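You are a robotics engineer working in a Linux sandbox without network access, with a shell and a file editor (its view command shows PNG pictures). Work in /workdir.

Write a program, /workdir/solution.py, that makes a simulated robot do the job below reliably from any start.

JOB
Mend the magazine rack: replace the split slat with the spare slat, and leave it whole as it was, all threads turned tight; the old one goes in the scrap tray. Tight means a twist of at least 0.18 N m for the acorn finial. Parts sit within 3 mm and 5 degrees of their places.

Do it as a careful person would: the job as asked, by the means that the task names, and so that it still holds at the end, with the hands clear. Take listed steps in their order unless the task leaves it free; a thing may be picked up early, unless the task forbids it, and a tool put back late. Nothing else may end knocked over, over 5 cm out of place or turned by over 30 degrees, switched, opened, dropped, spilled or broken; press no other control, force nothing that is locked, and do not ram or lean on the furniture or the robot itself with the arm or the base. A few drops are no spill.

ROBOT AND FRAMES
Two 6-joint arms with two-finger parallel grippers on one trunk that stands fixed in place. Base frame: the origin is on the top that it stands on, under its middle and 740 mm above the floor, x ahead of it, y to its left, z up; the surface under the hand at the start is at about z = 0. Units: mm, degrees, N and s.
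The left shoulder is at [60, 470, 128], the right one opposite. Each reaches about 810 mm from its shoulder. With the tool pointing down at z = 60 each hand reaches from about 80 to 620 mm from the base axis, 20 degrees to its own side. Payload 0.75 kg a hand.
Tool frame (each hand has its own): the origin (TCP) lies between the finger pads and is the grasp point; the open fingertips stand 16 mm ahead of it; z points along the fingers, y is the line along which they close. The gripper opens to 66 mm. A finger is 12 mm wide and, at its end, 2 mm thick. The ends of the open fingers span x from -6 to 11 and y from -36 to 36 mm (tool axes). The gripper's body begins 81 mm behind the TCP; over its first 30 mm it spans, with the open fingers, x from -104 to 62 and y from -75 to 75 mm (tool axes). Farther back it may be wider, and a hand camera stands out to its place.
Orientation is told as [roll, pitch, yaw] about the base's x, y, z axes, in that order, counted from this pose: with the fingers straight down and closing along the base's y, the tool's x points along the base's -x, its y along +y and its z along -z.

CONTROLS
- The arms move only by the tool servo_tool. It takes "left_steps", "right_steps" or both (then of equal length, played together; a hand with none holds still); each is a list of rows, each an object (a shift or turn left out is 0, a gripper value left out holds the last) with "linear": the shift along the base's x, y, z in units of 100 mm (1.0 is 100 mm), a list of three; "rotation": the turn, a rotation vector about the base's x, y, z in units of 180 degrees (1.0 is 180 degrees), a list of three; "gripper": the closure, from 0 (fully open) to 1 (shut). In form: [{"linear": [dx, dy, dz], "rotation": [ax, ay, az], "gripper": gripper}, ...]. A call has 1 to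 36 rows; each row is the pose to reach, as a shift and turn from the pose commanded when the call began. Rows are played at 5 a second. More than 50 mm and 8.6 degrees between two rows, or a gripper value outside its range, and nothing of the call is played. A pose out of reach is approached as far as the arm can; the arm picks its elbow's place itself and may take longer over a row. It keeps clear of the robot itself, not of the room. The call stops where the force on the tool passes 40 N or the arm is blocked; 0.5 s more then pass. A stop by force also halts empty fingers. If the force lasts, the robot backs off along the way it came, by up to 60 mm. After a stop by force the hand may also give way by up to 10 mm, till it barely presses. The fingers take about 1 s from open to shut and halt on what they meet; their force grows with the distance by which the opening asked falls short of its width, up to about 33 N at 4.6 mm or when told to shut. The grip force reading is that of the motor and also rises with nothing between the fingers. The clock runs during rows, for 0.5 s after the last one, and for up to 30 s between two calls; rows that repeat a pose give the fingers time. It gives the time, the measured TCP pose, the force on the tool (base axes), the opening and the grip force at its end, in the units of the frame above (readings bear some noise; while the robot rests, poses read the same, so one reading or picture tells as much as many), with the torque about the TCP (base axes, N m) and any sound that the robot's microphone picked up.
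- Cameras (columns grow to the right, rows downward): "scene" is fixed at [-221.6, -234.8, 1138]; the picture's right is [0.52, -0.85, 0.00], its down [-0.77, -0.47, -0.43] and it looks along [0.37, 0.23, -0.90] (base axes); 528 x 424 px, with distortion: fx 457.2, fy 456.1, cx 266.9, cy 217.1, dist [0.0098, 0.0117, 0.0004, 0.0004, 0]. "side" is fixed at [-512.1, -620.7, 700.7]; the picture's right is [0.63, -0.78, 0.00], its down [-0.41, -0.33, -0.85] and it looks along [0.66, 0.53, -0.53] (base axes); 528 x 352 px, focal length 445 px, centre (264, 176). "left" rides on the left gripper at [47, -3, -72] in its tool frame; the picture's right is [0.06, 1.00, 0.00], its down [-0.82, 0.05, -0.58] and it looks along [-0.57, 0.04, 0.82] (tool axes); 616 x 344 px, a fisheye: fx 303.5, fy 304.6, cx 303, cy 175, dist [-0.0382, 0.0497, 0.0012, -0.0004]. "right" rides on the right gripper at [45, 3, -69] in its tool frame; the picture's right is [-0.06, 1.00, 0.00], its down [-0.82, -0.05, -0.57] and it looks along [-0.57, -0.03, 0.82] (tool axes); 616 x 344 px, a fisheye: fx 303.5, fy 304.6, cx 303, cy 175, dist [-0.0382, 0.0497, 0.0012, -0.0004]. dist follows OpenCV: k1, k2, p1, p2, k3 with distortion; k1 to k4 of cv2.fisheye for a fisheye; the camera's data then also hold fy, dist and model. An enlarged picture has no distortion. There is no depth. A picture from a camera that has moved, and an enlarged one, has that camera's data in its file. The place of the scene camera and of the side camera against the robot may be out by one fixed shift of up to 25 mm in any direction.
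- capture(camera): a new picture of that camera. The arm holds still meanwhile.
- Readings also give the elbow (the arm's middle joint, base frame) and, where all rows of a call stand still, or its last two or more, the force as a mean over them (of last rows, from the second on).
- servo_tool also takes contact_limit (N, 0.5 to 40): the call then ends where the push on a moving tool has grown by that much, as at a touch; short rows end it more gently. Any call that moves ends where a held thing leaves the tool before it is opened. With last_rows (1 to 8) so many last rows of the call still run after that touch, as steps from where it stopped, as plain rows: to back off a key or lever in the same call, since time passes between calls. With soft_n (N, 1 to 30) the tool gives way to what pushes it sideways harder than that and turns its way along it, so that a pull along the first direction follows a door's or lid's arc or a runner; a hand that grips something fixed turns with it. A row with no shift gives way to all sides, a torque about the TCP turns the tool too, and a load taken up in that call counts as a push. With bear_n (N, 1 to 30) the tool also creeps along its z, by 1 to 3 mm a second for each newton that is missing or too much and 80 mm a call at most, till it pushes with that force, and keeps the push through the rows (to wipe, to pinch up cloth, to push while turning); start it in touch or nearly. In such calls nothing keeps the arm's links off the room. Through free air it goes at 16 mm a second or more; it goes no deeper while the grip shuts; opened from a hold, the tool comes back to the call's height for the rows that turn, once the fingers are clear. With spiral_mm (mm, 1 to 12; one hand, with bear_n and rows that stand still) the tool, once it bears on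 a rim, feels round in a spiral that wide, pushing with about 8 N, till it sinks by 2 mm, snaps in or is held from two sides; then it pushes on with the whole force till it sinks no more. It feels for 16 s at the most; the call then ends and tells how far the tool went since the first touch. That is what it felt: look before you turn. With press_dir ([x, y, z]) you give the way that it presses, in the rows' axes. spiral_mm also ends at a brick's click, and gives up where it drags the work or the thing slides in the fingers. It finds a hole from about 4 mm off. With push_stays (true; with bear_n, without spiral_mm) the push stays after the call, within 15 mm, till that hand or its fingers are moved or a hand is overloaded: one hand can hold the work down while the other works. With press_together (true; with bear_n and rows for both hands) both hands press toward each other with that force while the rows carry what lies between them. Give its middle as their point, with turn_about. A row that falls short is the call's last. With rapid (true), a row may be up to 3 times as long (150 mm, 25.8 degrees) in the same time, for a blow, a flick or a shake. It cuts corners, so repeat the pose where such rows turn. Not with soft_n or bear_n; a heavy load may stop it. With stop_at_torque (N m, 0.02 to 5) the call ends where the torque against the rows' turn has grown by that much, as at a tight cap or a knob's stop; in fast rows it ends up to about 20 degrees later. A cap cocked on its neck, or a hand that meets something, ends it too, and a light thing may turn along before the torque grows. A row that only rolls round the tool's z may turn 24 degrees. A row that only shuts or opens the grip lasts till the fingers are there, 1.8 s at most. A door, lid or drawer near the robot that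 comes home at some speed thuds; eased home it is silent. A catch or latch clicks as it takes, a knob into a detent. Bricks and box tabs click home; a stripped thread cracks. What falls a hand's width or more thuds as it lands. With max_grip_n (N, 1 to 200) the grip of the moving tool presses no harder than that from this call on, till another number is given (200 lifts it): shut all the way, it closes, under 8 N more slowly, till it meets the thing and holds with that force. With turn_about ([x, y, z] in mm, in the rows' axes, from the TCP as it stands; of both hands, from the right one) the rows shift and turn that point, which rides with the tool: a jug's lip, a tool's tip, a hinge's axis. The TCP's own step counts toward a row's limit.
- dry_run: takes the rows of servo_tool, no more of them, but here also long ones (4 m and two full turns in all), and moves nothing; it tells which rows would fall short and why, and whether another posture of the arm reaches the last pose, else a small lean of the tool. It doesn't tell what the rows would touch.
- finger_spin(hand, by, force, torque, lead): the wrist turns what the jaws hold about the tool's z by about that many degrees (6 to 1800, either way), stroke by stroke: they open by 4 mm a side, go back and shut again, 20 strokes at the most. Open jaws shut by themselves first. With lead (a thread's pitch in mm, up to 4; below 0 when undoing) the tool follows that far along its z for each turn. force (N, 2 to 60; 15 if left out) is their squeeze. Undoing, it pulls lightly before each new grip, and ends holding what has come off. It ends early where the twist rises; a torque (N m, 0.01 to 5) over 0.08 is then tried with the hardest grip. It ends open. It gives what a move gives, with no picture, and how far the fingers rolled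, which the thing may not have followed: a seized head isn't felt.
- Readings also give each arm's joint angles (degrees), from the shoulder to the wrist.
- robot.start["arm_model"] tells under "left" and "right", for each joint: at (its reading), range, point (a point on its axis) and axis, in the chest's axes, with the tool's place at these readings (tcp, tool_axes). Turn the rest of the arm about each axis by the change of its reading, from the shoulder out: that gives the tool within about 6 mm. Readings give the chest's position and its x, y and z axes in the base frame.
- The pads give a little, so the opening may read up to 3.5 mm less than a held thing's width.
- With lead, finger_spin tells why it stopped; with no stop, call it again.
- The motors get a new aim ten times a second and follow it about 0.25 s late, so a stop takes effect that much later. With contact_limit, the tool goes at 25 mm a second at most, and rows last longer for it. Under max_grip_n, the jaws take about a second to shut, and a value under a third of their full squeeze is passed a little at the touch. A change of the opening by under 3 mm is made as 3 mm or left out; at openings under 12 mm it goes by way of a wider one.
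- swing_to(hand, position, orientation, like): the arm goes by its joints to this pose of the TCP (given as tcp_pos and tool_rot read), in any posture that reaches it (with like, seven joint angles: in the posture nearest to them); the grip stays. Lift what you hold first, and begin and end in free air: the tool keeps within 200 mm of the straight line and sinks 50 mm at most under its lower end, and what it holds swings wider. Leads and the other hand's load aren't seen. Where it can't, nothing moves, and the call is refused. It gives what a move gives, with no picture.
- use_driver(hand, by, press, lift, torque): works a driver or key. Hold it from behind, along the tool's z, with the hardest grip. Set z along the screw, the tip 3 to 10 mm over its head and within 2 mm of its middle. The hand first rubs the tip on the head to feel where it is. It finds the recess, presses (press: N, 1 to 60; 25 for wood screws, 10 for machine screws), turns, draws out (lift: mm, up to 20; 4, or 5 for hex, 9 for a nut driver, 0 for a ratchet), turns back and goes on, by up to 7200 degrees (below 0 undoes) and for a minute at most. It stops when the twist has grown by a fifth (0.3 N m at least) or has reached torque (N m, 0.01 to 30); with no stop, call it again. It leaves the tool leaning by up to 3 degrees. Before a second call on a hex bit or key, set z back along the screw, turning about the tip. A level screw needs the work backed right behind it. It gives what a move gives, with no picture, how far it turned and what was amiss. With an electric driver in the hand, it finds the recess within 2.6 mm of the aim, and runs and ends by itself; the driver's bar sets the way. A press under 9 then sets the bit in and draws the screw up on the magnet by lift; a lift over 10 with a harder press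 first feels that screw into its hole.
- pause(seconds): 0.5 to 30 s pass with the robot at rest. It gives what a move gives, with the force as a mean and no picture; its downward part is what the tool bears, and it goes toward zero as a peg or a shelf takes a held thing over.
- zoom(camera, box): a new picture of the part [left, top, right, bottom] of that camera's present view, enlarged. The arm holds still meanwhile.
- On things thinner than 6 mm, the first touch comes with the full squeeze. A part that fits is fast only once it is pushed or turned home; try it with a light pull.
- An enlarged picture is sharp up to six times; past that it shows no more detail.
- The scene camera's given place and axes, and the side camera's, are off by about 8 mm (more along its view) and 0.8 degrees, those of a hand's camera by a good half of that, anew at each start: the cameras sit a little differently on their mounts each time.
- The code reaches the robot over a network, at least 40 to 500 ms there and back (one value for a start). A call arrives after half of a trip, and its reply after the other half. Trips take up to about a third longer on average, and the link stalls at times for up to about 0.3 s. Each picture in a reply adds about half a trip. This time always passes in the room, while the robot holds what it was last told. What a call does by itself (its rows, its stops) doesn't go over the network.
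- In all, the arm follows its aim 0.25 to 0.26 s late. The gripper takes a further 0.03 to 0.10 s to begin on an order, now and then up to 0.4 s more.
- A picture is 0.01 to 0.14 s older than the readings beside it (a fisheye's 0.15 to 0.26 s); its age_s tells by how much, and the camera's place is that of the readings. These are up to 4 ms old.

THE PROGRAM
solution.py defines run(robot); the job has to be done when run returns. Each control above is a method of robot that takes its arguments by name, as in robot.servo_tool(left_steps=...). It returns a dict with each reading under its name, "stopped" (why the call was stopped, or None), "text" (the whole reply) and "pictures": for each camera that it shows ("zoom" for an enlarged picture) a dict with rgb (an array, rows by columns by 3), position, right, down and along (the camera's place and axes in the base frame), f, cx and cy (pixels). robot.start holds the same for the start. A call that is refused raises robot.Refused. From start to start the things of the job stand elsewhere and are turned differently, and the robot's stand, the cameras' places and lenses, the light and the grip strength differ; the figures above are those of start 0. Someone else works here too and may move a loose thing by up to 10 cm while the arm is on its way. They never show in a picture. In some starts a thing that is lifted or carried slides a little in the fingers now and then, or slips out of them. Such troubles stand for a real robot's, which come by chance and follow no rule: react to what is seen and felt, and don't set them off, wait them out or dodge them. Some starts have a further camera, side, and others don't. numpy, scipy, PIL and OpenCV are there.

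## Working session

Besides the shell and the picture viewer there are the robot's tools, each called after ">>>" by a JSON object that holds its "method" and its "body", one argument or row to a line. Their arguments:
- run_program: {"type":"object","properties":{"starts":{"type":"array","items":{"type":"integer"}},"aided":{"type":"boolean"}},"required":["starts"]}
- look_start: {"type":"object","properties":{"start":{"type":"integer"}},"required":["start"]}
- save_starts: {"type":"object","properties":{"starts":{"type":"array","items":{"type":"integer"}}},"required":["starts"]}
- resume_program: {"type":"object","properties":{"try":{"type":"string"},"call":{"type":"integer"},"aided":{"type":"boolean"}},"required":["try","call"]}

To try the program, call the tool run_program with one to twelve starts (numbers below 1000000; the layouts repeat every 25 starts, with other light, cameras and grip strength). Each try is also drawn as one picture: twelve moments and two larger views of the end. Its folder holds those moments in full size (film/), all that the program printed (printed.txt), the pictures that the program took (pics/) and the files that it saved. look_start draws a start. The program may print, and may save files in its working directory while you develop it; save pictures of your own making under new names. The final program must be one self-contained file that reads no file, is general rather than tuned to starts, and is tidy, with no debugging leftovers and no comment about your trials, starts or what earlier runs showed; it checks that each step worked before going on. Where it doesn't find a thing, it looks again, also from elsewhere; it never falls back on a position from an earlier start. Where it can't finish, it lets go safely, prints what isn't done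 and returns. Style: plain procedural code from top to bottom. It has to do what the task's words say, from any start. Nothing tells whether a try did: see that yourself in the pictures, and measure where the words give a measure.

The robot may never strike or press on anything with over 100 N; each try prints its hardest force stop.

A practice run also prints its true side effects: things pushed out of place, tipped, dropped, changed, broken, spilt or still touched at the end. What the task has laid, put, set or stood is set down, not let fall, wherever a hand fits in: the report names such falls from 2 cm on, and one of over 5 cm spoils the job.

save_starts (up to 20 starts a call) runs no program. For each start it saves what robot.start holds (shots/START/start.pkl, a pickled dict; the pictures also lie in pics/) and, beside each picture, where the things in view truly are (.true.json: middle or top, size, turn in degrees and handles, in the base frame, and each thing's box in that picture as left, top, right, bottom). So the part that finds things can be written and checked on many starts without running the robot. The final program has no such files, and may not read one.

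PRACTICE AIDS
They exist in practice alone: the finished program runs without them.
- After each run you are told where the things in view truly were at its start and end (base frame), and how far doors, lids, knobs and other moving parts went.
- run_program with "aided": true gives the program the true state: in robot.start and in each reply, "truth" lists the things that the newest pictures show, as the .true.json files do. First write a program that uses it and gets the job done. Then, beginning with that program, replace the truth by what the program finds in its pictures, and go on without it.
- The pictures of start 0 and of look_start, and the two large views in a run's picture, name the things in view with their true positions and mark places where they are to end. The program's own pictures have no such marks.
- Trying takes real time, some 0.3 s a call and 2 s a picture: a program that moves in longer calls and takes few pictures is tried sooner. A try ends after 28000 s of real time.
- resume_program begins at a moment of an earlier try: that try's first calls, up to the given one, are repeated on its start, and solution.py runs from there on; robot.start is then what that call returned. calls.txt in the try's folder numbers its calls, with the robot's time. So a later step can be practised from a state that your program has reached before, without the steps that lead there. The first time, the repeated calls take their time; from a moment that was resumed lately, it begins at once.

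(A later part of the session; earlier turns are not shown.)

```bash
cd /workdir && cat src/b_fit.py src/d_world.py
```

```text
# ---------------------------------------------------------------- convex solids and their outlines

AIR, WALNUT, ASH, STEEL, RED, PAPER, ROBOT = range(7)


def solid(corners, stuff, bevel=0.0):
    corners = np.asarray(corners, float)
    hull = ConvexHull(corners)
    planes, face = np.unique(hull.equations.round(4) + 0.0, axis=0, return_inverse=True)
    ends, faces = [], []
    for facet, neighbours in enumerate(hull.neighbors):
        for k, other in enumerate(neighbours):
            if face[facet] < face[other]:
                ends.append(corners[np.delete(hull.simplices[facet], k)])
                faces.append((face[facet], face[other]))
    return {"planes": planes, "ends": np.array(ends), "faces": np.array(faces), "stuff": stuff, "bevel": bevel}


def block(xs, ys, zs, stuff, bevel=0.0):
    return solid([(x, y, z) for x in xs for y in ys for z in zs], stuff, bevel)


def lathed(profile, stuff, sides=20):
    angles = np.arange(sides) * 2 * np.pi / sides
    return solid([(r * np.cos(a), r * np.sin(a), z) for r, z in profile for a in angles], stuff)


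def placed(solids, frame):
    result = []
    for part in solids:
        planes = part["planes"] @ inverse(frame)
        result.append(dict(part, planes=planes, ends=carry(frame, part["ends"])))
    return result


def cast(solids, rays):
    """Distance, stuff and face normal of what each ray from the origin meets first."""
    distance = np.full(len(rays), 1e6)
    stuff = np.full(len(rays), AIR)
    normal = np.zeros((len(rays), 3))
    for part in solids:
        planes = part["planes"]
        rate = rays @ planes[:, :3].T
        reach = -planes[:, 3] / np.where(np.abs(rate) < 1e-9, 1e-9, rate)
        entries = np.where(rate < -1e-9, reach, -1e9)
        entry = entries.max(1)
        hit = (entry < np.where(rate >= -1e-9, reach, 1e9).min(1)) & (entry > 0) & (entry < distance)
        distance[hit], stuff[hit] = entry[hit], part["stuff"]
        normal[hit] = planes[entries[hit].argmax(1), :3]
    return distance, stuff, normal


def outline(picture, solids, others, spacing):
    """Points on the edges of solids (camera's axes) that should show, and the stuff on each side."""
    points, tangents, owners = [], [], []
    for number, part in enumerate(solids):
        facing = part["planes"][part["faces"], 3] > 0
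        normals = part["planes"][part["faces"], :3]
        sharp = np.sum(normals[:, 0] * normals[:, 1], 1) < 0.6
        rim = facing[:, 0] != facing[:, 1]
        keep = rim | (facing[:, 0] & sharp)
        start, span = part["ends"][keep, 0], np.diff(part["ends"][keep], axis=1)[:, 0]
        angle = np.linalg.norm(unit(start + span) - unit(start), axis=1)
        count = np.clip(np.round(angle * picture["f"] / spacing), 1, 150).astype(int)
        edge = np.repeat(np.arange(len(count)), count)
        share = (np.arange(len(edge)) - np.repeat(np.cumsum(count) - count, count) + 0.5) / count[edge]
        near, far = (np.linalg.norm(p, axis=1)[edge] for p in (start, start + span))
        share = share * near / (share * near + (1 - share) * far)
        point, tangent = start[edge] + span[edge] * share[:, None], unit(span)[edge]
        both = normals[keep].sum(1)[edge]
        outward = unit(np.cross(point, tangent))
        outward *= np.sign(np.sum(outward * both, 1))[:, None]
        rounding = np.where(rim[keep][edge, None], outward, unit(both)) - both
        points.append(point + part["bevel"] * rounding)
        tangents.append(tangent)
        owners.append(np.column_stack([point, np.full(len(edge), number)]))
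    points, tangents, owners = np.vstack(points), np.vstack(tangents), np.vstack(owners)
    keep = inside(picture, project(picture, points), 4) & (points[:, 2] > 15)
    points, tangents, owners = points[keep], tangents[keep], owners[keep]
    corners = owners[:, :3]
    depth = np.linalg.norm(corners, axis=1)
    across = unit(np.cross(corners, tangents))
    gap = across * (depth * 1.2 / picture["f"])[:, None]
    scene = solids + others
    seen = cast(scene, unit(corners))[0] > depth - 0.6
    (d0, s0, n0), (d1, s1, n1) = (cast(scene, unit(corners + sign * gap)) for sign in (-1, 1))
    flush = (s0 == s1) & (np.sum(n0 * n1, 1) > 0.9) & (np.abs(d0 - d1) < 0.15 * depth)
    fingers = np.array([part["stuff"] == ROBOT for part in solids])[owners[:, 3].astype(int)]
    keep = seen & ~flush & np.where(fingers, s0 != s1, (s0 != ROBOT) & (s1 != ROBOT)) & (np.minimum(d0, d1) < depth + 30)
    return {"points": points[keep], "tangents": tangents[keep], "across": across[keep],
            "before": s0[keep], "behind": s1[keep], "owner": owners[keep, 3].astype(int)}


# ---------------------------------------------------------------- fitting outlines to a picture

# Typical brightness, redness and yellowness of each stuff, against the bench.
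LOOKS = np.array([[0, 0, 0], [-0.7, 0.35, 0.15], [0.0, 0.12, 0.35], [0, 0, -0.1], [-0.5, 1.0, -0.05], [0.4, -0.03, -0.08],
                  [-1.2, 0, -0.1]])
CHANNEL_WEIGHT = np.array([1.0, 2.5, 2.0])


def edge_evidence(picture, edges, reach):
    """Looks across each expected edge; gives its pixel, its normal, and the places and strengths of steps."""
    points = edges["points"]
    pixels = project(picture, points)
    along = unit(project(picture, points + 0.2 * edges["tangents"]) - pixels)
    normal = along[:, ::-1] * [1, -1]
    normal *= np.sign(np.sum(normal * (project(picture, points + 0.2 * edges["across"]) - pixels), 1))[:, None]
    steps = np.arange(-reach - 3, reach + 4)
    line = pixels[:, None] + steps[:, None] * normal[:, None]
    rows = np.array([sample(colours(picture), line + k * along[:, None]) for k in (-2, 0, 2)])
    level = gaussian_filter1d(rows.mean(0), 0.9, axis=1) + 14
    steep = gaussian_filter1d(rows.mean(0), 0.9, axis=1, order=1)
    slope = steep / level @ SHADES * CHANNEL_WEIGHT
    size = np.linalg.norm(slope, axis=2)
    steep = np.linalg.norm(steep @ SHADES * CHANNEL_WEIGHT, axis=2)
    askew = gaussian_filter1d(rows[2] - rows[0], 0.9, axis=1) / level @ SHADES * CHANNEL_WEIGHT
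    askew = np.linalg.norm(askew, axis=2) / 4
    expected = unit((LOOKS[edges["behind"]] - LOOKS[edges["before"]]) * CHANNEL_WEIGHT)
    agreement = np.einsum("nsc,nc->ns", unit(slope), expected)
    trust = np.where((edges["before"] == edges["behind"])[:, None], 0.35, np.clip(0.55 + 0.6 * agreement, 0.15, 1))
    strength = trust * size ** 2 / (size ** 2 + 0.05 ** 2) * np.exp(-(askew / (0.4 * size + 1e-6)) ** 2)
    left, middle, right = steep[:, 2:-4], steep[:, 3:-3], steep[:, 4:-2]
    peak = (middle >= left) & (middle > right) & inside(picture, line[:, 3:-3], 2)
    place = steps[3:-3] + 0.5 * (left - right) / np.minimum(left - 2 * middle + right, -1e-6)
    strength = np.where(peak, strength[:, 3:-3], 0)
    best = np.argsort(-strength, axis=1)[:, :2 + reach // 3]
    return pixels, normal, np.take_along_axis(place, best, 1), np.take_along_axis(strength, best, 1)


def support(moves, places, strengths, blur):
    """How well edges that are moved by so many pixels meet a step, and the steps that they meet."""
    match = strengths * np.exp(-0.5 * ((places - moves[..., None]) / blur) ** 2)
    best = match.argmax(-1)[..., None]
    return np.take_along_axis(match, best, -1)[..., 0], np.take_along_axis(np.broadcast_to(places, match.shape), best, -1)[..., 0]


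def settle(slopes, places, strengths, guesses, centre, blurs, worth):
    """Climbs from each guess to the nearest best fit; gives the best of them and its information."""
    for blur in blurs:
        weight, target = support(guesses @ slopes.T, places, strengths, blur)
        weight = weight * worth / blur ** 2
        information = np.einsum("gn,ni,nj->gij", weight, slopes, slopes, optimize=True) + np.eye(len(centre))
        guesses = np.linalg.solve(information, ((weight * target) @ slopes + centre)[..., None])[..., 0]
    scores = support(guesses @ slopes.T, places, strengths, blurs[-1])[0].sum(1) * worth
    best = np.argmax(scores - 0.5 * np.sum((guesses - centre) ** 2, 1))
    return guesses[best], information[best]


def fit(picture, solids, guess, freedom, others=(), spacing=6.0, worth=0.25):
    """Fits the pose of solids in the camera's axes.

    The columns of freedom are the steps (see nudged) by which the guess may well be wrong.
    Gives the pose, the share of the outline that was found, and the covariance of the step."""
    random = np.random.default_rng(0)
    state = np.zeros(freedom.shape[1])
    spread = np.eye(len(state))
    result = {"pose": guess, "share": 0.0, "count": 0, "cover": freedom @ freedom.T}
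    for stage in range(5):
        frame = nudged(guess, freedom @ state)
        edges = outline(picture, placed(solids, frame), list(others), spacing)
        if len(edges["points"]) < 8:
            return result
        own = carry(inverse(frame), edges["points"])
        flow = np.stack([project(picture, carry(nudged(guess, freedom @ (state + step)), own))
                         for step in 0.01 * np.eye(len(state))], -1)
        flow = (flow - project(picture, edges["points"])[..., None]) / 0.01
        doubt = np.percentile(np.linalg.norm(flow @ spread, axis=(1, 2)), 70)
        reach = int(np.clip(2.5 * doubt + 2, 4, 60))
        pixels, normal, places, strengths = edge_evidence(picture, edges, reach)
        slopes = np.einsum("nc,nck->nk", normal, flow)
        guesses = np.zeros((1, len(state)))
        if doubt > 1.5:
            trials = np.vstack([guesses, random.normal(size=(2500, len(state))) @ spread.T])
            few = random.permutation(len(slopes))[:250]
            grid = np.arange(-reach, reach + 1.0)
            blur = max(1.5, doubt / 6)
            table = support(np.repeat(grid[:, None], len(few), 1), places[few], strengths[few], blur)[0]
            index = np.clip(np.round(trials @ slopes[few].T).astype(int) + reach, 0, 2 * reach)
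            rank = np.argsort(-table[index, np.arange(len(few))].sum(1))
            guesses = np.vstack([guesses, trials[rank[:24]]])
        blurs = np.geomspace(max(1.2, doubt / 5), 0.8, 12)
        step, information = settle(slopes, places, strengths, guesses, -state, blurs, worth)
        state = state + step
        spread = spread * min(0.35, 4 / max(doubt, 1e-3))
        if doubt <= 1.5 and np.abs(slopes @ step).max() < 1.5:
            break
    match = support(slopes @ step, places, strengths, 0.9)[0]
    ideal = np.where(edges["before"] == edges["behind"], 0.35, 1.0)
    return {"pose": nudged(guess, freedom @ state), "share": match.sum() / ideal.sum(), "count": match.sum(),
            "cover": freedom @ np.linalg.inv(information) @ freedom.T,
            "edges": edges, "pixels": pixels + normal * (slopes @ step)[:, None], "match": match / ideal,
            "miss": support(slopes @ step, places, strengths, 2.0)[1] - slopes @ step, "normal": normal}


# ---------------------------------------------------------------- what is known, and how well
# Every uncertain quantity (an arm's errors, a camera's mount, a thing's pose) is a frame of six numbers
# that hangs on a parent. One Kalman filter holds them all, so each picture improves all that it bears on.

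HANDS = ("left", "right")
SIDE = {"left": 1, "right": -1}
JOINTS = [0, 1, 3, 4, 5, 6]
PLAY = np.array([0.45, 0.45, 0.45, 0.1, 0.1, 0.1])
ON_BENCH = np.array([1, 1, 0, 0, 0, 1])


def arm_chain(world, hand, angles):
    """The tool's pose at these joint angles, and its change per degree of each joint."""
    model = world["models"][hand]
    frame = shift(*world["chest"])
    axes, points = [], []
    for joint, angle in zip(JOINTS, angles):
        axis, point = unit(np.array(model["axis"][joint])), np.array(model["point"][joint])
        axes.append(frame[:3, :3] @ axis)
        points.append(carry(frame, point))
        frame = frame @ spin(axis * (angle - model["at"][joint]), point)
    tool = frame @ pose(model["tcp"], Rotation.from_matrix(np.transpose(model["tool_axes"])).as_matrix())
    return tool, np.vstack([np.radians(np.cross(axes, tool[:3, 3] - points)).T, np.transpose(axes)])


def angles_for(world, hand, tool, start):
    """The joint angles near start that bring the ideal arm to the pose tool, or None."""
    angles = np.array(start, float)
    for _ in range(40):
        frame, rates = arm_chain(world, hand, angles)
        miss = np.r_[tool[:3, 3] - frame[:3, 3], turn_of(tool[:3, :3] @ frame[:3, :3].T)]
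        if np.abs(miss).max() < 0.01:
            return angles
        step = np.linalg.lstsq(rates, miss, rcond=1e-4)[0]
        angles += step * min(1, 25 / np.abs(step).max())
    return None


def located(world, name, frames=None):
    frames = frames or world["frames"]
    if name is None:
        return np.eye(4)
    if name in HANDS:
        return tool_at(world, name, world["angles"][name], frames)
    return located(world, world["parent"][name], frames) @ frames[name]


def tool_at(world, hand, angles, frames=None):
    """Where the tool truly is when the joints read these angles."""
    frames = frames or world["frames"]
    ideal = arm_chain(world, hand, angles + frames[hand + " joints"])[0]
    return base_error(world, hand, frames) @ ideal @ frames[hand + " tool"] @ frames[hand + " play"]


def base_error(world, hand, frames):
    foot = shift(*world["models"][hand]["point"][1])
    return foot @ frames[hand + " base"] @ inverse(foot)


def held_by(world, hand):
    return next((name for name in world["shapes"] if world["parent"][name] == hand), None)


def ancestry(world, name):
    if name in HANDS:
        return {name + part for part in (" joints", " base", " tool", " play")}
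    return set() if name is None else {name} | ancestry(world, world["parent"][name])


def stepped(value, step):
    return value + step if value.ndim == 1 else nudged(value, step)


def slot(world, name):
    start = 6 * list(world["frames"]).index(name)
    return slice(start, start + 6)


def define(world, name, value, doubts, parent=None):
    if name not in world["frames"]:
        world["cover"] = np.pad(world["cover"], (0, 6))
    world["frames"][name], world["parent"][name] = value, parent
    rows = slot(world, name)
    world["cover"][rows] = world["cover"][:, rows] = 0
    loosen(world, name, doubts)


def loosen(world, name, doubts):
    rows = slot(world, name)
    world["cover"][rows, rows] += np.diag(np.square(doubts) + 1e-6)


def relation(world, origin, name):
    """The pose of name in the axes of origin, and its change with everything that is uncertain."""
    def between(frames):
        return inverse(located(world, origin, frames)) @ located(world, name, frames)

    frames = world["frames"]
    now = between(frames)
    slopes = np.zeros((6, len(world["cover"])))
    for key in ancestry(world, origin) ^ ancestry(world, name):
        changes = [offset(now, between({**frames, key: stepped(frames[key], step)})) for step in 0.01 * np.eye(6)]
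        slopes[:, slot(world, key)] = np.transpose(changes) / 0.01
    return now, slopes


def hang(world, name, parent):
    """From now on name moves with parent."""
    value, slopes = relation(world, parent, name)
    change = np.eye(len(world["cover"]))
    change[slot(world, name)] = slopes
    world["cover"] = change @ world["cover"] @ change.T
    world["frames"][name], world["parent"][name] = value, parent


def lose_track(world, name):
    """Only the last place of name is known from now on."""
    hang(world, name, None)
    world["shapes"].pop(name, None)


def force_onto(world, name, value, keep, doubts):
    """Gives name a new value; only the steps marked in keep are still in doubt as they were."""
    rows = slot(world, name)
    world["frames"][name] = value
    world["cover"][rows] *= np.reshape(keep, (6, 1))
    world["cover"][:, rows] *= keep
    loosen(world, name, doubts)


def learn(world, slopes, expected, step, left_over):
    gain = world["cover"] @ slopes.T @ np.linalg.inv(expected)
    change = gain @ step
    world["cover"] = world["cover"] - gain @ (expected - left_over) @ gain.T
    world["cover"] = (world["cover"] + world["cover"].T) / 2
    for name, value in world["frames"].items():
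        world["frames"][name] = stepped(value, change[slot(world, name)])


def read_pose(reading, hand):
    axes = Rotation.from_euler("xyz", reading[hand + "_tool_rot"], degrees=True).as_matrix()
    return pose(reading[hand + "_tcp_pos"], axes @ FINGERS_DOWN)


def take_reading(world, reading):
    """Takes in a reply. The play of an arm that has moved is no longer what it was."""
    world["reading"] = reading
    for hand in HANDS:
        told = np.array(reading[hand + "_joint angles"])[JOINTS]
        angles = angles_for(world, hand, read_pose(reading, hand), told)
        angles = told if angles is None else angles
        travel = np.abs(angles - world["angles"].get(hand, angles)).max()
        world["angles"][hand] = angles
        if travel > 0.01:
            kept = 0.93 * np.exp(-travel / 25)
            play = nudged(np.eye(4), kept * offset(np.eye(4), world["frames"][hand + " play"]))
            force_onto(world, hand + " play", play, np.full(6, kept), PLAY * np.sqrt(1 - kept ** 2))
    return reading


def new_world(robot):
    start = robot.start
    world = {"robot": robot, "models": start["arm_model"], "chest": (0, 0, round(start["chest position"][2])),
             "frames": {}, "parent": {}, "cover": np.zeros((0, 0)), "angles": {}, "shapes": {}, "stated": {},
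             "seats": dict(SEATS), "fitted": set(SEATS), "lens": {}, "command": {}, "lag": {}, "sure": {}}
    take_reading(world, start)
    for hand in HANDS:
        define(world, hand + " joints", np.zeros(6), (0.8, 0.6, 0.6, 2.5, 1.8, 3.0))
        define(world, hand + " base", np.eye(4), (6, 6, 3, 0.4, 0.4, 0.1))
        define(world, hand + " tool", np.eye(4), (1.2, 1.0, 1.2, 0.3, 0.3, 0.3))
        define(world, hand + " play", np.eye(4), PLAY)
        world["command"][hand] = read_pose(start, hand)
        world["lag"][hand] = USUAL_LAG.copy()
        world["sure"][hand] = False
    for camera, picture in start["pictures"].items():
        world["lens"][camera] = picture
        if camera in HANDS:
            world["stated"][camera] = inverse(read_pose(start, camera)) @ stated_pose(picture)
            define(world, camera + " camera", world["stated"][camera], (5, 4, 6, 0.5, 0.5, 0.5), camera)
        else:
            world["stated"][camera] = stated_pose(picture)
            define(world, camera + " camera", stated_pose(picture), (12, 12, 18, 0.8, 0.8, 0.8))
    return world


# ---------------------------------------------------------------- looking

# What one picture cannot tell: at best, and of a bar that is seen end on from the hand that holds it.
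BLUR, END_ON_BLUR = (0.15, 0.15, 0.15, 0.05, 0.05, 0.05), (0.15, 1.0, 1.0, 1.0, 1.0, 0.08)


def viewed(world, camera, picture):
    """Hangs the picture's own frame (an enlarged one is turned) on its camera."""
    stated = world["stated"][camera]
    if camera in HANDS:
        stated = read_pose(world["reading"], camera) @ stated
    turned = (inverse(stated) @ stated_pose(picture))[:3, :3]
    enlarged = "model" not in picture and picture["f"] > 1.05 * world["lens"][camera]["f"]
    define(world, "picture", pose(axes=turned if enlarged else None), (0.1, 0.1, 0.2, 0.05, 0.05, 0.05), camera + " camera")
    return picture


def snap(world, camera, points=None, margin=15):
    """A new picture; enlarged to the given points (base frame) where that gains detail."""
    lens = world["lens"][camera]
    rows, columns = lens["rgb"].shape[:2]
    if points is not None:
        pixels = project(lens, carry(inverse(located(world, camera + " camera")), points))
        low = np.clip(pixels.min(0) - margin, 0, [columns - 60, rows - 60])
        high = np.clip(pixels.max(0) + margin, low + 60, [columns, rows])
        if np.max(high - low) < 0.6 * columns:
            box = [int(value) for value in (*low, *high)]
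            return viewed(world, camera, world["robot"].zoom(camera=camera, box=box)["pictures"]["zoom"])
    return viewed(world, camera, world["robot"].capture(camera=camera)["pictures"][camera])


def shape_of(world, name):
    if name in HANDS:
        return finger_solids(world["reading"][name + "_opening"])
    return world["shapes"][name]


def in_the_way(world, name):
    """The solids of all but name, in the axes of the newest picture."""
    back = inverse(located(world, "picture"))
    return [part for other in (*HANDS, *world["shapes"]) if other != name
            for part in placed(shape_of(world, other), back @ located(world, other))]


def sight(world, picture, name, solids=None, hidden_by=(), least=0.35, spacing=6.0):
    """Finds name in the newest picture and learns from it. Gives the share of its outline that was found."""
    solids = solids or shape_of(world, name)
    guess, slopes = relation(world, "picture", name)
    end_on = kind(name) in BARS and world["parent"]["picture"] == f"{world['parent'][name]} camera"
    expected = slopes @ world["cover"] @ slopes.T + np.diag(np.square(END_ON_BLUR if end_on else BLUR))
    found = fit(picture, solids, guess, np.linalg.cholesky(expected), placed(hidden_by, guess) + in_the_way(world, name), spacing)
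    step = offset(guess, found["pose"])
    surprise = np.sqrt(step @ np.linalg.solve(expected, step))
    good = found["share"] >= least and found["count"] >= 8 and surprise < 6
    TRACE(world, picture, name, found, step, surprise, good)
    if good:
        learn(world, slopes, expected, step, found["cover"])
    return found["share"] if good else 0.0


def copied(world):
    return dict(world, frames=dict(world["frames"]), parent=dict(world["parent"]), cover=world["cover"].copy())


def sight_anew(world, picture, name, doubts, least):
    """Like sight; if name shows poorly, it may have moved by several times the doubts, and the best fit counts."""
    trials = []
    for amount in (0, 4, 12):
        trial = copied(world)
        loosen(trial, name, np.minimum(amount * np.array(doubts), (25, 25, 12, 10, 3, 6)))
        trials.append((sight(trial, picture, name, least=least) * (1 - 0.01 * amount), trial))
        if trials[-1][0] > least + 0.12:
            break
    share, trial = max(trials, key=lambda entry: entry[0])
    if share:
        world.update(trial)
    return share > 0


def sight_fingers(world, picture, hand):
    fingers = shape_of(world, hand)
    return sight(world, picture, hand, fingers[:2], fingers[2:], least=0.74, spacing=3.0)
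```

```bash
cd /workdir && cat src/e_motion.py src/f_find.py
```

```text
# ---------------------------------------------------------------- moving
# A joint comes to rest behind its command, by an amount that depends on the way it last went. The rows
# are led by that lag (first row: going down, second row: going up), which is learnt as the arm moves.

USUAL_LAG = np.array([[0.05, 1.8, 0.6, 0.25, 0.3, 0.3], [-0.05, 0.0, 0.0, -0.25, -0.35, -0.3]])
LOWEST_ANGLES = np.array([-76.5, -100, 16, -170, -100, -172])
HIGHEST_ANGLES = np.array([76.5, 68, 175, 170, 124, 172])
FULL_OPENING, HAND_LENGTH, ARM_LENGTH, CARRY_HEIGHT = 66.0, 200.0, 602.0, 290.0


def tool_pose(place, yaw, lean=0.0):
    """Fingers down, the hand's camera looking toward yaw; lean tips the fingers that way."""
    return pose(place, turn(Z * yaw) @ turn(-Y * lean) @ FINGERS_DOWN)


def angles_at(world, hand, tool, start=None):
    """What the joints read when the tool truly is at this pose, or None."""
    frames = world["frames"]
    ideal = inverse(base_error(world, hand, frames)) @ tool @ inverse(frames[hand + " tool"] @ frames[hand + " play"])
    if start is None:
        waist, _, twist, _ = wrist_places(world, hand, ideal)
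        start = np.array([-SIDE[hand] * waist, 0, 90, 0, 90, SIDE[hand] * twist])
    angles = angles_for(world, hand, ideal, start + frames[hand + " joints"])
    return None if angles is None else angles - frames[hand + " joints"]


def tool_yaw(tools):
    return np.degrees(np.arctan2(-tools[..., 0, 1], tools[..., 1, 1]))


def wrist_places(world, hand, tools):
    """Bearing and distance of the wrist from the shoulder, the hand's turn against the arm, and the wrist's bend."""
    shoulder = carry(base_error(world, hand, world["frames"]), np.add(world["chest"], world["models"][hand]["point"][1]))
    wrist = tools[..., :3, 3] - HAND_LENGTH * tools[..., :3, 2] - shoulder
    bearing, distance = np.arctan2(wrist[..., 1], wrist[..., 0]), np.linalg.norm(wrist, axis=-1)
    slope = np.arcsin(wrist[..., 2] / distance) - np.arccos(np.minimum(distance / ARM_LENGTH, 1))
    forearm = np.stack([np.cos(slope) * np.cos(bearing), np.cos(slope) * np.sin(bearing), np.sin(slope)], -1)
    bend = np.arccos(np.clip(np.sum(forearm * tools[..., :3, 2], -1), -1, 1))
    bearing = np.degrees(bearing) + SIDE[hand] * world["frames"][hand + " joints"][0]
    return bearing, distance, wrapped(tool_yaw(tools) - bearing), np.degrees(bend)


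def leeway(world, hand, tools):
    """About how far the poses lie within the arm's reach, in mm."""
    bearing, distance, twist, bend = wrist_places(world, hand, tools)
    return np.min([np.radians(75 - np.abs(bearing)) * distance, 596 - distance, distance - 170, 4 * (160 - np.abs(twist)),
                   5 * (121 - bend)], 0)


def within_reach(world, hand, tool):
    """The nearest pose at the same height that the arm reaches well."""
    for _ in range(200):
        bearing, distance, _, bend = wrist_places(world, hand, tool)
        if abs(bearing) > 75:
            tool = shift(2) @ tool
        elif distance > (560 if bend > 121 else 597):
            tool = pose(-2 * turn(Z * bearing) @ X) @ tool
        elif bend > 121:
            tool = spin(-turn(Z * bearing) @ Y, tool[:3, 3]) @ tool
        else:
            break
    return tool


def between(first, last, share):
    swing = turn_of(last[:3, :3] @ first[:3, :3].T)
    return pose(first[:3, 3] + share * (last[:3, 3] - first[:3, 3]), turn(share * swing) @ first[:3, :3])


def strides(first, last, step, swing):
    miss = offset(first, last)
    return int(np.ceil(max(np.linalg.norm(miss[:3]) / step, np.linalg.norm(miss[3:]) / swing, 1)))


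def play(world, hand, commands, **options):
    """Plays commanded poses as rows. Gives why the arm stopped early, or None."""
    poses = [world["command"][hand]]
    for command in commands:
        first, count = poses[-1], strides(poses[-1], command, 48, 8.3)
        poses += [between(first, command, (k + 1) / count) for k in range(count)]
    for begin in range(0, len(poses) - 1, 36):
        first, batch = poses[begin], poses[begin + 1:begin + 37]
        rows = [{"linear": list((row[:3, 3] - first[:3, 3]) / 100),
                 "rotation": list(turn_of(row[:3, :3] @ first[:3, :3].T) / 180)} for row in batch]
        reply = take_reading(world, world["robot"].servo_tool(**{hand + "_steps": rows}, **options))
        world["command"][hand] = batch[-1]
        adrift = np.linalg.norm(read_pose(reply, hand)[:3, 3] - batch[-1][:3, 3]) > 35
        if reply["stopped"] or adrift or "bear_n" in options or "soft_n" in options:
            lose_command(world, hand)
        if reply["stopped"] or adrift:
            return reply["stopped"] or "fell short"
    return None


def lose_command(world, hand):
    world["command"][hand] = arm_chain(world, hand, world["angles"][hand] - world["lag"][hand].mean(0))[0]
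    world["sure"][hand] = False


def regain_command(world, hand):
    """Makes the commanded pose known again, by commanding it outright."""
    command = world["command"][hand]
    orientation = Rotation.from_matrix(command[:3, :3] @ FINGERS_DOWN).as_euler("xyz", degrees=True)
    try:
        take_reading(world, world["robot"].swing_to(hand=hand, position=list(command[:3, 3]), orientation=list(orientation),
                                                    like=world["reading"][hand + "_joint angles"]))
        world["sure"][hand] = True
    except world["robot"].Refused:
        pass


def holds(world, hand, name):
    return abs(world["reading"][hand + "_opening"] - WIDTH[kind(name)]) < 2.5


def move(world, hand, *stops, step=30.0, swing=6.0, hold=0, free=True, **options):
    """Takes the tool along straight lines through true poses. Gives why it stopped early, or None."""
    lags = world["lag"][hand].copy()
    angles = begun = world["angles"][hand]
    commanded = angles_for(world, hand, world["command"][hand], angles)
    lag = lags.mean(0) if commanded is None else angles - commanded
    if free and np.linalg.norm(located(world, hand)[:3, 3] - stops[-1][:3, 3]) < 12:
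        lags = np.array([np.clip(lag, lags[0], lags[0] + 1), np.clip(lag, lags[1] - 1, lags[1])])
    lag = np.clip(lag, lags[1], lags[0])
    lowest, highest = np.minimum(LOWEST_ANGLES, begun - 1), np.maximum(HIGHEST_ANGLES, begun + 1)
    first, commands = located(world, hand), []
    for stop in stops:
        count = strides(first, stop, step, swing)
        for k in range(count):
            ahead = angles_at(world, hand, between(first, stop, (k + 1) / count), angles)
            if ahead is None or np.any(ahead < lowest) or np.any(ahead > highest):
                return "out of reach"
            change, angles = ahead - angles, ahead
            lag = lag + np.clip(np.abs(change) / 0.12, 0, 1) * (np.where(change > 0, lags[1], lags[0]) - lag)
            commands.append(arm_chain(world, hand, angles - lag)[0])
        first = stop
    stopped = play(world, hand, commands + commands[-1:] * hold, **options)
    if free and world["sure"][hand] and not stopped:
        went = (np.abs(change) > 0.12) & (np.abs(world["angles"][hand] - begun) > 0.3)
        way = ((change > 0).astype(int), np.arange(6))
        world["lag"][hand][way] += 0.3 * went * np.clip(world["angles"][hand] - angles + lag - world["lag"][hand][way], -1, 1)
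        world["lag"][hand] = np.sort(world["lag"][hand], 0)[::-1].copy()
    MOVED(world, hand, stops[-1], stopped, change, angles, lag)
    name = held_by(world, hand)
    if name and stopped:
        take_reading(world, world["robot"].pause(seconds=1))
    if name and not holds(world, hand, name):
        lose_track(world, name)
        raise RuntimeError(f"the {name} slipped out of the fingers")
    return stopped


def reach(world, hand, *stops, within=1.5, tries=3, **options):
    """Moves through free air and corrects until the tool is within so many mm of the last pose."""
    stopped = move(world, hand, *stops, hold=1, **options)
    for _ in range(tries):
        miss = offset(stops[-1], located(world, hand))
        if stopped or np.linalg.norm(np.r_[miss[:3] / within, miss[3:] / (0.5 + within / 3)]) < 1:
            break
        if not world["sure"][hand]:
            regain_command(world, hand)
        stopped = move(world, hand, stops[-1], hold=1)
    if stopped:
        raise RuntimeError(f"the {hand} arm could not move on: {stopped}")


def raised(frame, height):
    return shift(z=height) @ frame


def at_height(frame, z):
    return raised(frame, z - frame[2, 3])


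def overhead(world, hand, tool):
    """A pose in line with this one that is clear of all that stands on the bench; well clear, if the arm reaches."""
    for z in np.linspace(max(tool[2, 3], CARRY_HEIGHT + 30), CARRY_HEIGHT, 7):
        _, distance, _, bend = wrist_places(world, hand, at_height(tool, z))
        if distance < 590 and bend < 119:
            break
    return within_reach(world, hand, at_height(tool, z))


def travel(world, hand, goal, **options):
    """Up, across the way that the joints turn but with the hand's lean kept, and down to the goal."""
    ends = [overhead(world, hand, end) for end in (located(world, hand), goal)]
    begin, end = angles_at(world, hand, ends[0], world["angles"][hand]), angles_at(world, hand, ends[1])
    if begin is None or end is None:
        raise RuntimeError(f"the {hand} arm does not reach that far")
    leans, stops = [spin(-Z * tool_yaw(tool)) @ tool for tool in ends], []
    for share in np.linspace(0, 1, int(np.abs(end - begin).max() / 15) + 2):
        swung, leaning = tool_at(world, hand, begin + share * (end - begin)), between(*leans, share)
        tool = pose(carry(swung, -Z * HAND_LENGTH), turn(Z * tool_yaw(swung)) @ leaning[:3, :3]) @ shift(z=HAND_LENGTH)
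        stops.append(overhead(world, hand, at_height(tool, leaning[2, 3])))
    reach(world, hand, *stops, goal, **options)


def set_grip(world, hand, opening, **options):
    """Brings the fingers to an opening in mm (0 shuts them on what is there). Gives the opening reached."""
    rows = [{"gripper": float(np.clip(1 - opening / FULL_OPENING, 0, 1))}] * 2
    return take_reading(world, world["robot"].servo_tool(**{hand + "_steps": rows}, **options))[hand + "_opening"]


def roll(world, hand, degrees, step=20.0, **options):
    """Turns the wrist alone, anticlockwise as seen from behind the hand."""
    first = world["command"][hand]
    count = int(np.ceil(abs(degrees) / step))
    rows = [{"rotation": list(-first[:3, 2] * wrapped(degrees * (k + 1) / count) / 180)} for k in range(count)]
    reply = take_reading(world, world["robot"].servo_tool(**{hand + "_steps": rows}, **options))
    world["command"][hand] = first @ spin(-Z * degrees)
    if reply["stopped"]:
        lose_command(world, hand)
    return reply["stopped"]


def wrist_angle(world, hand):
    """How far the wrist is turned anticlockwise from the middle of its range."""
    tool, rates = arm_chain(world, hand, world["angles"][hand])
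    return -world["angles"][hand][5] * np.sign(rates[3:, 5] @ tool[:3, 2])


# ---------------------------------------------------------------- finding things

BENCH = np.array([[-40.0, -560.0], [600.0, 560.0]])
# For each stuff, the least and the most brightness, redness and yellowness against the lit bench.
COLOUR_RANGES = {WALNUT: [(-2.0, 0.14, 0.08), (-0.15, 0.48, 0.8)], ASH: [(-0.75, -0.02, 0.11), (0.6, 0.24, 0.8)],
                 RED: [(-2.0, 0.45, -0.3), (0.6, 2.0, 0.4)], PAPER: [(0.08, -0.2, -0.3), (1.0, 0.05, -0.03)]}
# How much of its outline has to show, and how strongly its colour, before a thing counts as found.
LEAST_SHARE = {"slat": 0.35, "rail": 0.35, "finial": 0.2, "tray": 0.42, "rack": 0.38, "leaflet": 0.5}
LEAST_CONTRAST = {"slat": 0.6, "rail": 0.6, "finial": 0.5, "tray": 0.6, "rack": 0.2, "leaflet": 0.2}
CELL = 4.0


def bench_grid(low, high, spacing):
    xs, ys = (np.arange(first, last, spacing) for first, last in zip(low, high))
    return np.stack([*np.meshgrid(xs, ys, indexing="ij"), np.zeros((len(xs), len(ys)))], -1)


def look_up(world, picture, image, points):
    """What image (one value a pixel of the newest picture) holds at these points; not a number outside it."""
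    points = carry(inverse(located(world, "picture")), points)
    pixels = project(picture, points)
    return np.where(inside(picture, pixels) & (points[..., 2] > 0), sample(image, pixels), np.nan)


def against_bench(world, picture):
    smooth = cv2.GaussianBlur(shades(picture), (0, 0), 0.7)
    points = bench_grid((0, -450), (500, 450), 10).reshape(-1, 3)
    bench = np.column_stack([look_up(world, picture, smooth[..., k].copy(), points) for k in range(3)])
    bench = bench[np.isfinite(bench[:, 0])]
    bench = bench if len(bench) > 100 else smooth.reshape(-1, 3)
    return smooth - np.median(bench[bench[:, 0] >= np.median(bench[:, 0])], 0)


def likeness(world, picture, name):
    """How much each pixel looks like the stuff of name; not a number where another thing or a finger shows."""
    stuff = PATCHES[kind(name)][0]
    low, high = np.array(COLOUR_RANGES[stuff])
    relative = against_bench(world, picture)
    if stuff == ASH:  # Pale wood loses its colour in strong light.
        relative += np.clip(relative[..., :1], 0, 0.5) * (0, 0.15, 0.3)
    image = np.clip(np.minimum(relative - low, high - relative) / (0.25, 0.1, 0.1) + 0.5, 0, 1).prod(-1).astype(np.float32)
    covers = [(other, BULK[kind(other)]) for other in world["shapes"] if other != name]
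    for other, part in covers + [(hand, part) for hand in HANDS for part in shape_of(world, hand)[:6]]:
        points = carry(inverse(located(world, "picture")) @ located(world, other), edge_points([part], 8))
        points = points[points[:, 2] > 0.3 * np.linalg.norm(points, axis=1)]
        if len(points) > 2:
            cv2.fillConvexPoly(image, cv2.convexHull(project(picture, points).astype(np.int32)), np.nan)
    return image


def probes(name):
    """Points just inside the patches of name and around them, with weights that measure the contrast."""
    points, weights = [], []
    for frame, width, length in PATCHES[kind(name)][1]:
        for gap, weight in ((0, 1.0), (22, -0.8)):
            corners = np.array([(1, 1, 0), (1, -1, 0), (-1, -1, 0), (-1, 1, 0)]) * [width + gap, length + gap, 0]
            ring = np.vstack([np.linspace(first, last, int(np.linalg.norm(last - first) / 25) + 2, endpoint=False)
                              for first, last in zip(corners, np.roll(corners, 1, 0))])
            points.append(carry(frame, ring))
            weights.append(np.full(len(ring), weight / len(ring)))
    return np.vstack(points), np.concatenate(weights) / (len(weights) / 2)


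def likely_places(world, picture, image, name):
    """The places on the bench where name stands out most in its likeness, best first."""
    yaws = {"finial": [0], "rack": range(-45, 46, 3), "leaflet": range(-60, 61, 2)}.get(kind(name), range(-90, 90, 2))
    points, weights = probes(name)
    border = int(np.linalg.norm(points[:, :2], axis=1).max() / CELL) + 2
    grid = bench_grid(BENCH[0] - border * CELL, BENCH[1] + border * CELL, CELL)
    heights = np.round((points[:, 2] + STANDS_AT[kind(name)]) / 4) * 4
    layers = {z: np.nan_to_num(look_up(world, picture, image, grid + Z * z)) for z in set(heights)}
    rows, columns = np.array(grid.shape[:2]) - 2 * border
    scores = np.zeros((len(yaws), rows, columns), np.float32)
    for score, yaw in zip(scores, yaws):
        cells = np.round(points @ turn(Z * yaw).T / CELL).astype(int) + border
        for (row, column, _), z, weight in zip(cells, heights, weights):
            score += np.float32(weight) * layers[z][row:row + rows, column:column + columns]
    best, places = scores.max(0), []
    while best.max() > 0.2 and len(places) < 4:
        row, column = np.unravel_index(best.argmax(), best.shape)
        x, y, _ = grid[border + row, border + column]
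        places.append(upright(x, y, 0, yaws[scores[:, row, column].argmax()]))
        cv2.circle(best, (int(column), int(row)), 10, 0, -1)
    return places


def contrast(world, picture, image, name):
    """How much more name looks like its stuff than its surroundings do; less if too little of it shows."""
    points, weights = probes(name)
    values = look_up(world, picture, image, carry(located(world, name), points))
    shown = weights[np.isfinite(values) & (weights > 0)].sum()
    return np.nan_to_num(values) @ weights / max(shown, 0.75)


def slid_along(world, picture, name):
    """How far a bar lies along its own length from where it is thought to be, judged by where its sides show."""
    if kind(name) not in BARS:
        return 0.0
    width, _, height = SHAPES[kind(name)][0]["ends"].max((0, 1))
    frame = relation(world, "picture", name)[0]
    endless = block((-width, width), (-300, 300), (-height, height), PATCHES[kind(name)][0], 0.6)
    edges = outline(picture, placed([endless], frame), in_the_way(world, name), 2.0)
    rim = edges["before"] != edges["behind"]
    if rim.sum() < 20:
        return 0.0
    match = support(np.zeros(len(rim)), *edge_evidence(picture, edges, 4)[2:], 1.5)[0][rim]
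    ys, slides = carry(inverse(frame), edges["points"][rim])[:, 1], np.arange(-140, 141, 2.0)
    length = BULK[kind(name)]["ends"][..., 1].max()
    scores = (np.abs(ys - slides[:, None]) < length) @ (match - 0.3) - 0.04 * np.abs(slides)
    return slides[scores.argmax()]


def spot(world, picture, name):
    """Searches the whole newest picture for name, which stands somewhere on the bench."""
    world["shapes"].pop(name, None)
    shape = rack_solids(world["fitted"]) if name == "rack" else SHAPES[kind(name)]
    image, least = likeness(world, picture, name), max(LEAST_SHARE[kind(name)], 0.35)
    for place in likely_places(world, picture, image, name):
        if name in world["frames"] and kind(name) in BARS and place[:3, 1] @ located(world, name)[:3, 1] < 0:
            place = place @ spin(Z * 180)
        for _ in range(2):
            trial = copied(world)
            stand(trial, name, place, 25 if name == "rack" else 12, 2.5)
            share = sight(trial, picture, name, shape, least=least - 0.1, spacing=4.0)
            slide = slid_along(trial, picture, name)
            place = located(trial, name) @ shift(y=slide)
            log('   place', name, place[:2, 3], heading(place), slide, contrast(trial, picture, image, name))
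            if not share or abs(slide) < 8:
                break
        if share >= least and abs(slide) < 12 and contrast(trial, picture, image, name) > LEAST_CONTRAST[kind(name)]:
            world.update(trial)
            world["shapes"][name] = shape
            return True
    return False


def still_there(world, picture, name):
    """Whether the newest picture shows name about where it was; its place is then improved."""
    share = sight(world, picture, name, least=0.35)
    log('   there', name, slid_along(world, picture, name))
    return share > 0 and abs(slid_along(world, picture, name)) < 24


def stand(world, name, place, slip, twist):
    """Notes that name stands on the bench, about at this place."""
    place = upright(*place[:2, 3], STANDS_AT[kind(name)], heading(place))
    define(world, name, place, (slip, slip, 0.2, 0.1, 0.1, 0 if kind(name) == "finial" else twist))
```

```bash
cd /workdir && cat src/g_room.py src/i_job.py
```

```text
# ---------------------------------------------------------------- where there is room

FIXTURES = [lathed([(45, 0), (45, 400)], ROBOT, 8)] + [
    part for side in (-1, 1) for part in placed(
        [lathed([(105, 0), (105, 25)], ROBOT, 12), lathed([(100, 0), (100, 180), (85, 260)], ROBOT, 16)], shift(60, side * 470))]
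WORK_AREA = np.array([[20.0, -480.0], [500.0, 460.0]])
RACK_FOOT = edge_points([block((-14, DEPTH + 14), (-150, 150), (0, 30), WALNUT)], 10)
LEAN, GRIP_SPARE = 15.0, 24.0


def obstacles(world, *without):
    return FIXTURES + [placed([BULK[kind(name)]], located(world, name))[0] for name in world["shapes"]
                       if name not in without and world["parent"][name] is None]


def room(solids, frames, points):
    """How far the points, carried by each of the frames, stay from all of the solids."""
    points = (np.einsum("...ij,nj->...ni", frames[..., :3, :3], points) + frames[..., None, :3, 3]).astype(np.float32)
    return np.min([(points @ planes[:, :3].T + planes[:, 3]).max(-1).min(-1)
                   for planes in (part["planes"].astype(np.float32) for part in solids)], 0)


def hand_points(opening):
    fingers = finger_solids(opening)[:6]
    return np.vstack([edge_points(HAND_BODY, 25), np.unique(edge_points(fingers, 30).round(), axis=0)])


def grip_on(name, hand, along=12.0):
    """The tool's pose in the frame of a part; on a bar the wrist leans toward the hand's own side."""
    if kind(name) == "finial":
        return tool_pose(Z * GRIP_HEIGHT["finial"], 90)
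    return tool_pose((0, SIDE[hand] * along, GRIP_HEIGHT[kind(name)]), -90 * SIDE[hand], LEAN)


def ease(world, hand, name, tools, solids):
    """The least of the hand's room and the arm's leeway, at these poses and on the way down to them."""
    above = tools.copy()
    above[..., 2, 3] = CARRY_HEIGHT
    return np.min([room(solids, tools, hand_points(WIDTH[kind(name)] + GRIP_SPARE)),
                   10 + leeway(world, hand, tools), 10 + leeway(world, hand, above)], 0)


def choose_grip(world, name, hands):
    """How to take a part from the bench: the hand, the part's frame turned by its symmetry, and the place along it."""
    yaws = range(0, 360, 30) if kind(name) == "finial" else (0, 180)
    alongs = (12,) if kind(name) == "finial" else (12, 0, -12, 22, -22, 45, -45, 70, -70, 95, -95)
    choices = []
    for hand in hands:
        options = [(located(world, name) @ spin(Z * yaw), along, yaw) for along in alongs for yaw in yaws]
        tools = np.array([frame @ grip_on(name, hand, along) for frame, along, _ in options])
        eases, twists = ease(world, hand, name, tools, obstacles(world, name)), wrist_places(world, hand, tools)[2]
        for (frame, along, yaw), room_left, twist in zip(options, eases, twists):
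            cost = 0.02 * abs(along - 12) + 11 * (abs(along) > 25) + 2 * (yaw and kind(name) in BARS) + 0.002 * abs(twist)
            if room_left > 0:
                choices.append((min(room_left, 18) - cost + 0.01 * SIDE[hand] * frame[1, 3], hand, frame, along))
    if not choices:
        raise RuntimeError(f"there is no room to take the {name}")
    return max(choices, key=lambda choice: choice[0])[1:]


def parking_place(world, hand, name, keep_free=()):
    """A free place on the bench where the hand can set its part down and take it again."""
    solids = obstacles(world) + list(keep_free)
    grid = bench_grid(*WORK_AREA, 12.0).reshape(-1, 3) + Z * STANDS_AT[kind(name)]
    frames = np.array([upright(*point, yaw) for yaw in range(0, 360, 90) for point in grid])
    grips = (inverse(world["frames"][name]), grip_on(name, hand))
    frames = frames[np.min([leeway(world, hand, frames @ grip) for grip in grips], 0) > 10]
    points = edge_points([BULK[kind(name)]], 25)
    corners = np.einsum("fij,nj->fni", frames[:, :2, :3], points) + frames[:, None, :2, 3]
    frames = frames[np.all((corners > WORK_AREA[0] - 15) & (corners < WORK_AREA[1]), axis=(1, 2))]
    gaps = room(solids, frames, points)
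    frames, gaps = frames[gaps > 20], gaps[gaps > 20]
    if len(frames) == 0:
        raise RuntimeError(f"there is no room to set the {name} down")
    scores = np.min([np.minimum(gaps, 42) - 18] + [ease(world, hand, name, frames @ grip, solids) for grip in grips], 0)
    tools = frames @ grips[0]
    scores -= 0.01 * np.linalg.norm(tools[:, :3, 3] - (380, SIDE[hand] * 320, 0), axis=1)
    scores -= 0.03 * np.abs(np.degrees(np.arctan2(frames[:, 1, 0], frames[:, 0, 0])))
    scores -= 0.01 * np.abs(wrist_places(world, hand, tools)[2] - wrist_places(world, hand, located(world, hand))[2])
    return frames[scores.argmax()]


def tray_place(world, hand, name):
    options = [(x, yaw) for x in (0, 6, -6, 12, -12) for yaw in (0, 180)]
    frames = np.array([located(world, "tray") @ upright(x, 0, TRAY_FLOOR + STANDS_AT["slat"], yaw) for x, yaw in options])
    scores = np.minimum(ease(world, hand, name, frames @ inverse(world["frames"][name]), obstacles(world, "tray")), 12)
    return frames[np.argmax(scores - [0.3 * abs(x) for x, _ in options])]


def viewpoint(hand):
    """From where, in the rack's frame, this hand watches the other one's work."""
    return tool_pose((60, SIDE[hand] * 215, 250), -108 * SIDE[hand], 25)


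def rack_grip(hand):
    return tool_pose((DEPTH, SIDE[hand] * 12, RAIL_TOP - 3), -90 * SIDE[hand], LEAN)


def working_leeway(world, racks):
    """How well both arms reach the side of the rack that comes apart."""
    return np.min([leeway(world, hand, racks @ tool) for hand in HANDS for tool in (
        slat_seat(0) @ grip_on("slat", hand, 0), shift(z=CARRY_HEIGHT) @ grip_on("slat", hand), viewpoint(hand),
        tool_pose((0, SIDE[hand] * POST_Y, CARRY_HEIGHT), 0))], 0)


def crowding(gaps):
    return 40 * np.exp(-np.maximum(gaps, -30) / 8)


def working_places(world, *without):
    """The best places for the rack to be worked on, each with its merit."""
    grid = bench_grid((170, -100), (231, 101), 4.0).reshape(-1, 3)
    racks = np.array([upright(*point, yaw) for point in grid for yaw in range(-20, 21, 4)])
    reach_left = working_leeway(world, racks)
    racks, reach_left = racks[reach_left > 2], reach_left[reach_left > 2]
    merits = 0.6 * np.minimum(reach_left, 20) - 0.3 * np.degrees(np.abs(racks[:, 1, 0]))
    merits -= crowding(room(obstacles(world, "rack", *without), racks, RACK_FOOT))
    return [(racks[k], merits[k]) for k in np.argsort(-merits)[:40]]


def home_places(world):
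    """Where the rack stood, and places close by in case something is in the way there now."""
    return [(located(world, "home") @ shift(x, y), -np.hypot(x, y) - 40 * (x != 0 or y != 0))
            for x in range(-30, 31, 15) for y in range(-30, 31, 15)]


def plan_slide(world, goals, *without):
    """The best way to slide the rack to one of the goals: the room that it leaves, the hand, and its stops."""
    first, solids = located(world, "rack"), obstacles(world, "rack", *without)
    plans = []
    for goal, merit in goals:
        for corner in (between(first, goal, 0.5), upright(first[0, 3], goal[1, 3], 0, heading(goal)),
                       upright(goal[0, 3], first[1, 3], 0, heading(first))):
            way = np.array([between(*leg, share) for leg in ((first, corner), (corner, goal)) for share in (0.3, 0.6, 1)])
            length = np.linalg.norm(np.diff([first[:3, 3], corner[:3, 3], goal[:3, 3]], axis=0), axis=1).sum()
            gaps = room(solids, way, RACK_FOOT)
            for hand in HANDS:
                reach_left = leeway(world, hand, np.array([first, corner, goal]) @ rack_grip(hand)).min()
                worth = merit - crowding(gaps).mean() - 0.02 * length + 0.2 * min(reach_left, 35) - 100 * (reach_left < 0)
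                plans.append((worth, gaps.min(), hand, [corner, goal]))
    return max(plans, key=lambda plan: plan[0])[1:]


# ---------------------------------------------------------------- the steps of the job

def take(world, name):
    """Takes a part from the rack or from the bench. Gives the hand that holds it."""
    hand = "right" if name == "right finial" else "left"
    if name in world["fitted"]:
        mounted(world, name, world["seats"][name], (0.3, 0.6, 0.3, 0.1, 0.3, 0.2))
    if world["parent"][name] == "rack":
        if (unscrew if kind(name) == "finial" else take_bar)(world, hand, name):
            return hand
        let_go(world, hand, name)
        lose_track(world, name)
    return take_from_bench(world, name, [hand] if kind(name) == "finial" else HANDS)


def survey(world):
    find(world, "rack")
    search(world, "leaflet")
    for hand in HANDS:
        calibrate(world, hand)
        rest(world, hand)
    find(world, "tray")
    find(world, "spare slat")
    split = list(SEATS)[-1 - split_level(world)]
    world["seats"].update({"split slat": SEATS[split], "spare slat": SEATS[split]})
    world["fitted"] = world["fitted"] - {split} | {"split slat"}
    world["above"] = list(SEATS)[:list(SEATS).index(split)]
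    define(world, "home", np.eye(4), np.zeros(6), "rack")
    hang(world, "home", None)


def bring_rack_into_reach(world):
    if working_leeway(world, located(world, "rack")) > -3:
        return
    gap, hand, stops = plan_slide(world, working_places(world))
    if gap < 15 and "spare slat" in world["shapes"] and world["parent"]["spare slat"] is None:
        wider, _, way = plan_slide(world, working_places(world, "spare slat"), "spare slat")
        if wider > gap + 6:
            park(world, take(world, "spare slat"), "spare slat", [placed([BULK["rack"]], stop)[0] for stop in way])
            gap, hand, stops = plan_slide(world, working_places(world))
    log('PLAN', gap, hand, [(stop[:2, 3], heading(stop)) for stop in stops])
    slide_rack(world, hand, stops, 4)


def take_off(world, name):
    bring_rack_into_reach(world)
    park(world, take(world, name), name)


def scrap(world, name):
    bring_rack_into_reach(world)
    hand = take(world, name)
    travel(world, hand, tool_for(world, name, raised(tray_place(world, hand, name), 200)), within=8)
    loosen(world, "tray", ON_BENCH * (3, 3, 0, 0, 0, 1))
    if not see_loose(world, hand, "tray"):
        find(world, "tray")
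    set_down(world, hand, name, tray_place(world, hand, name))


def refit(world, name):
    bring_rack_into_reach(world)
    hand = take(world, name)
    if kind(name) == "finial":
        return screw_on(world, hand, name)
    if abs(inverse(world["frames"][name])[1, 3]) > 35:
        park(world, hand, name)
        hand = take(world, name)
    return fit_bar(world, hand, name)


def put_rack_back(world):
    for _ in range(3):
        gap, hand, stops = plan_slide(world, home_places(world))
        log('PLAN', gap, hand, [(stop[:2, 3], heading(stop)) for stop in stops])
        if np.linalg.norm(offset(stops[1], located(world, "rack")) * (1, 1, 0, 0, 0, 2)) < 2.5:
            break
        slide_rack(world, hand, stops, 2)


def steps_of(world):
    """What is to be done, in order: the words for it, the function that does it, and the part."""
    return [("slide the rack into reach", bring_rack_into_reach),
            *[(f"take off the {name}", take_off, name) for name in world["above"]],
            ("lay the split slat in the scrap tray", scrap, "split slat"),
            *[(f"fit the {name}", refit, name) for name in ["spare slat"] + world["above"][::-1]],
            ("slide the rack back", put_rack_back)]


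# ---------------------------------------------------------------- mishaps

def clear_hands(world):
    """Opens the fingers that carry nothing, and draws both hands back."""
    for hand in HANDS:
        if not held_by(world, hand):
            set_grip(world, hand, world["reading"][hand + "_opening"] + GRIP_SPARE)
        rest(world, hand)


def empty_hands(world):
    for hand in HANDS:
        if held_by(world, hand):
            park(world, hand, held_by(world, hand))


def look_in_seat(world, name):
    """Sees whether a part that was lost over its place in the rack has come to rest there."""
    seat = world["seats"][name]
    if np.linalg.norm((located(world, "rack") @ seat - located(world, name))[:2, 3]) > 25:
        return
    for hand in HANDS:
        stand_by(world, hand)
    mounted(world, name, raised(seat, 3), (2, 2, 6, 2, 2, 1))
    points = carry(located(world, name), edge_points([BULK[kind(name)]]))
    seen = [look(world, hand, name, points=points)[0] for hand in HANDS]
    if not any(seen) or world["frames"][name][2, 3] < seat[2, 3] - 4:
        lose_track(world, name)


def recover(world):
    """Frees the hands and finds out how things stand."""
    clear_hands(world)
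    if "home" not in world["frames"]:
        return empty_hands(world)
    viewer = min(HANDS, key=lambda hand: held_by(world, hand) is not None)
    travel(world, viewer, within_reach(world, viewer, raised(located(world, "rack") @ viewpoint(viewer), 60)), within=15)
    if not rack_seen(world, viewer):
        find(world, "rack")
    empty_hands(world)
    for name in set(world["seats"]) & set(world["frames"]) - set(world["shapes"]) - world["fitted"]:
        look_in_seat(world, name)


def persist(world, words, step, *details):
    """Does a step; after a mishap it starts the step afresh. Tells whether it was done."""
    for attempt in range(8):
        try:
            if attempt:
                recover(world)
            step(world, *details)
            return True
        except (RuntimeError, world["robot"].Refused) as trouble:
            log(traceback.format_exc())
            print(f"Trying to {words}: {trouble}")
    return False


def run(robot):
    world = new_world(robot)
    steps = [("mend the rack",)]
    if persist(world, "look the job over", survey):
        steps = steps_of(world)
        while steps and persist(world, *steps[0]):
            steps.pop(0)
    for last_step in (empty_hands, clear_hands):
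        persist(world, "leave the hands clear", last_step)
    print("Not done: " + "; ".join(step[0] for step in steps) if steps else "The rack is mended.")
```

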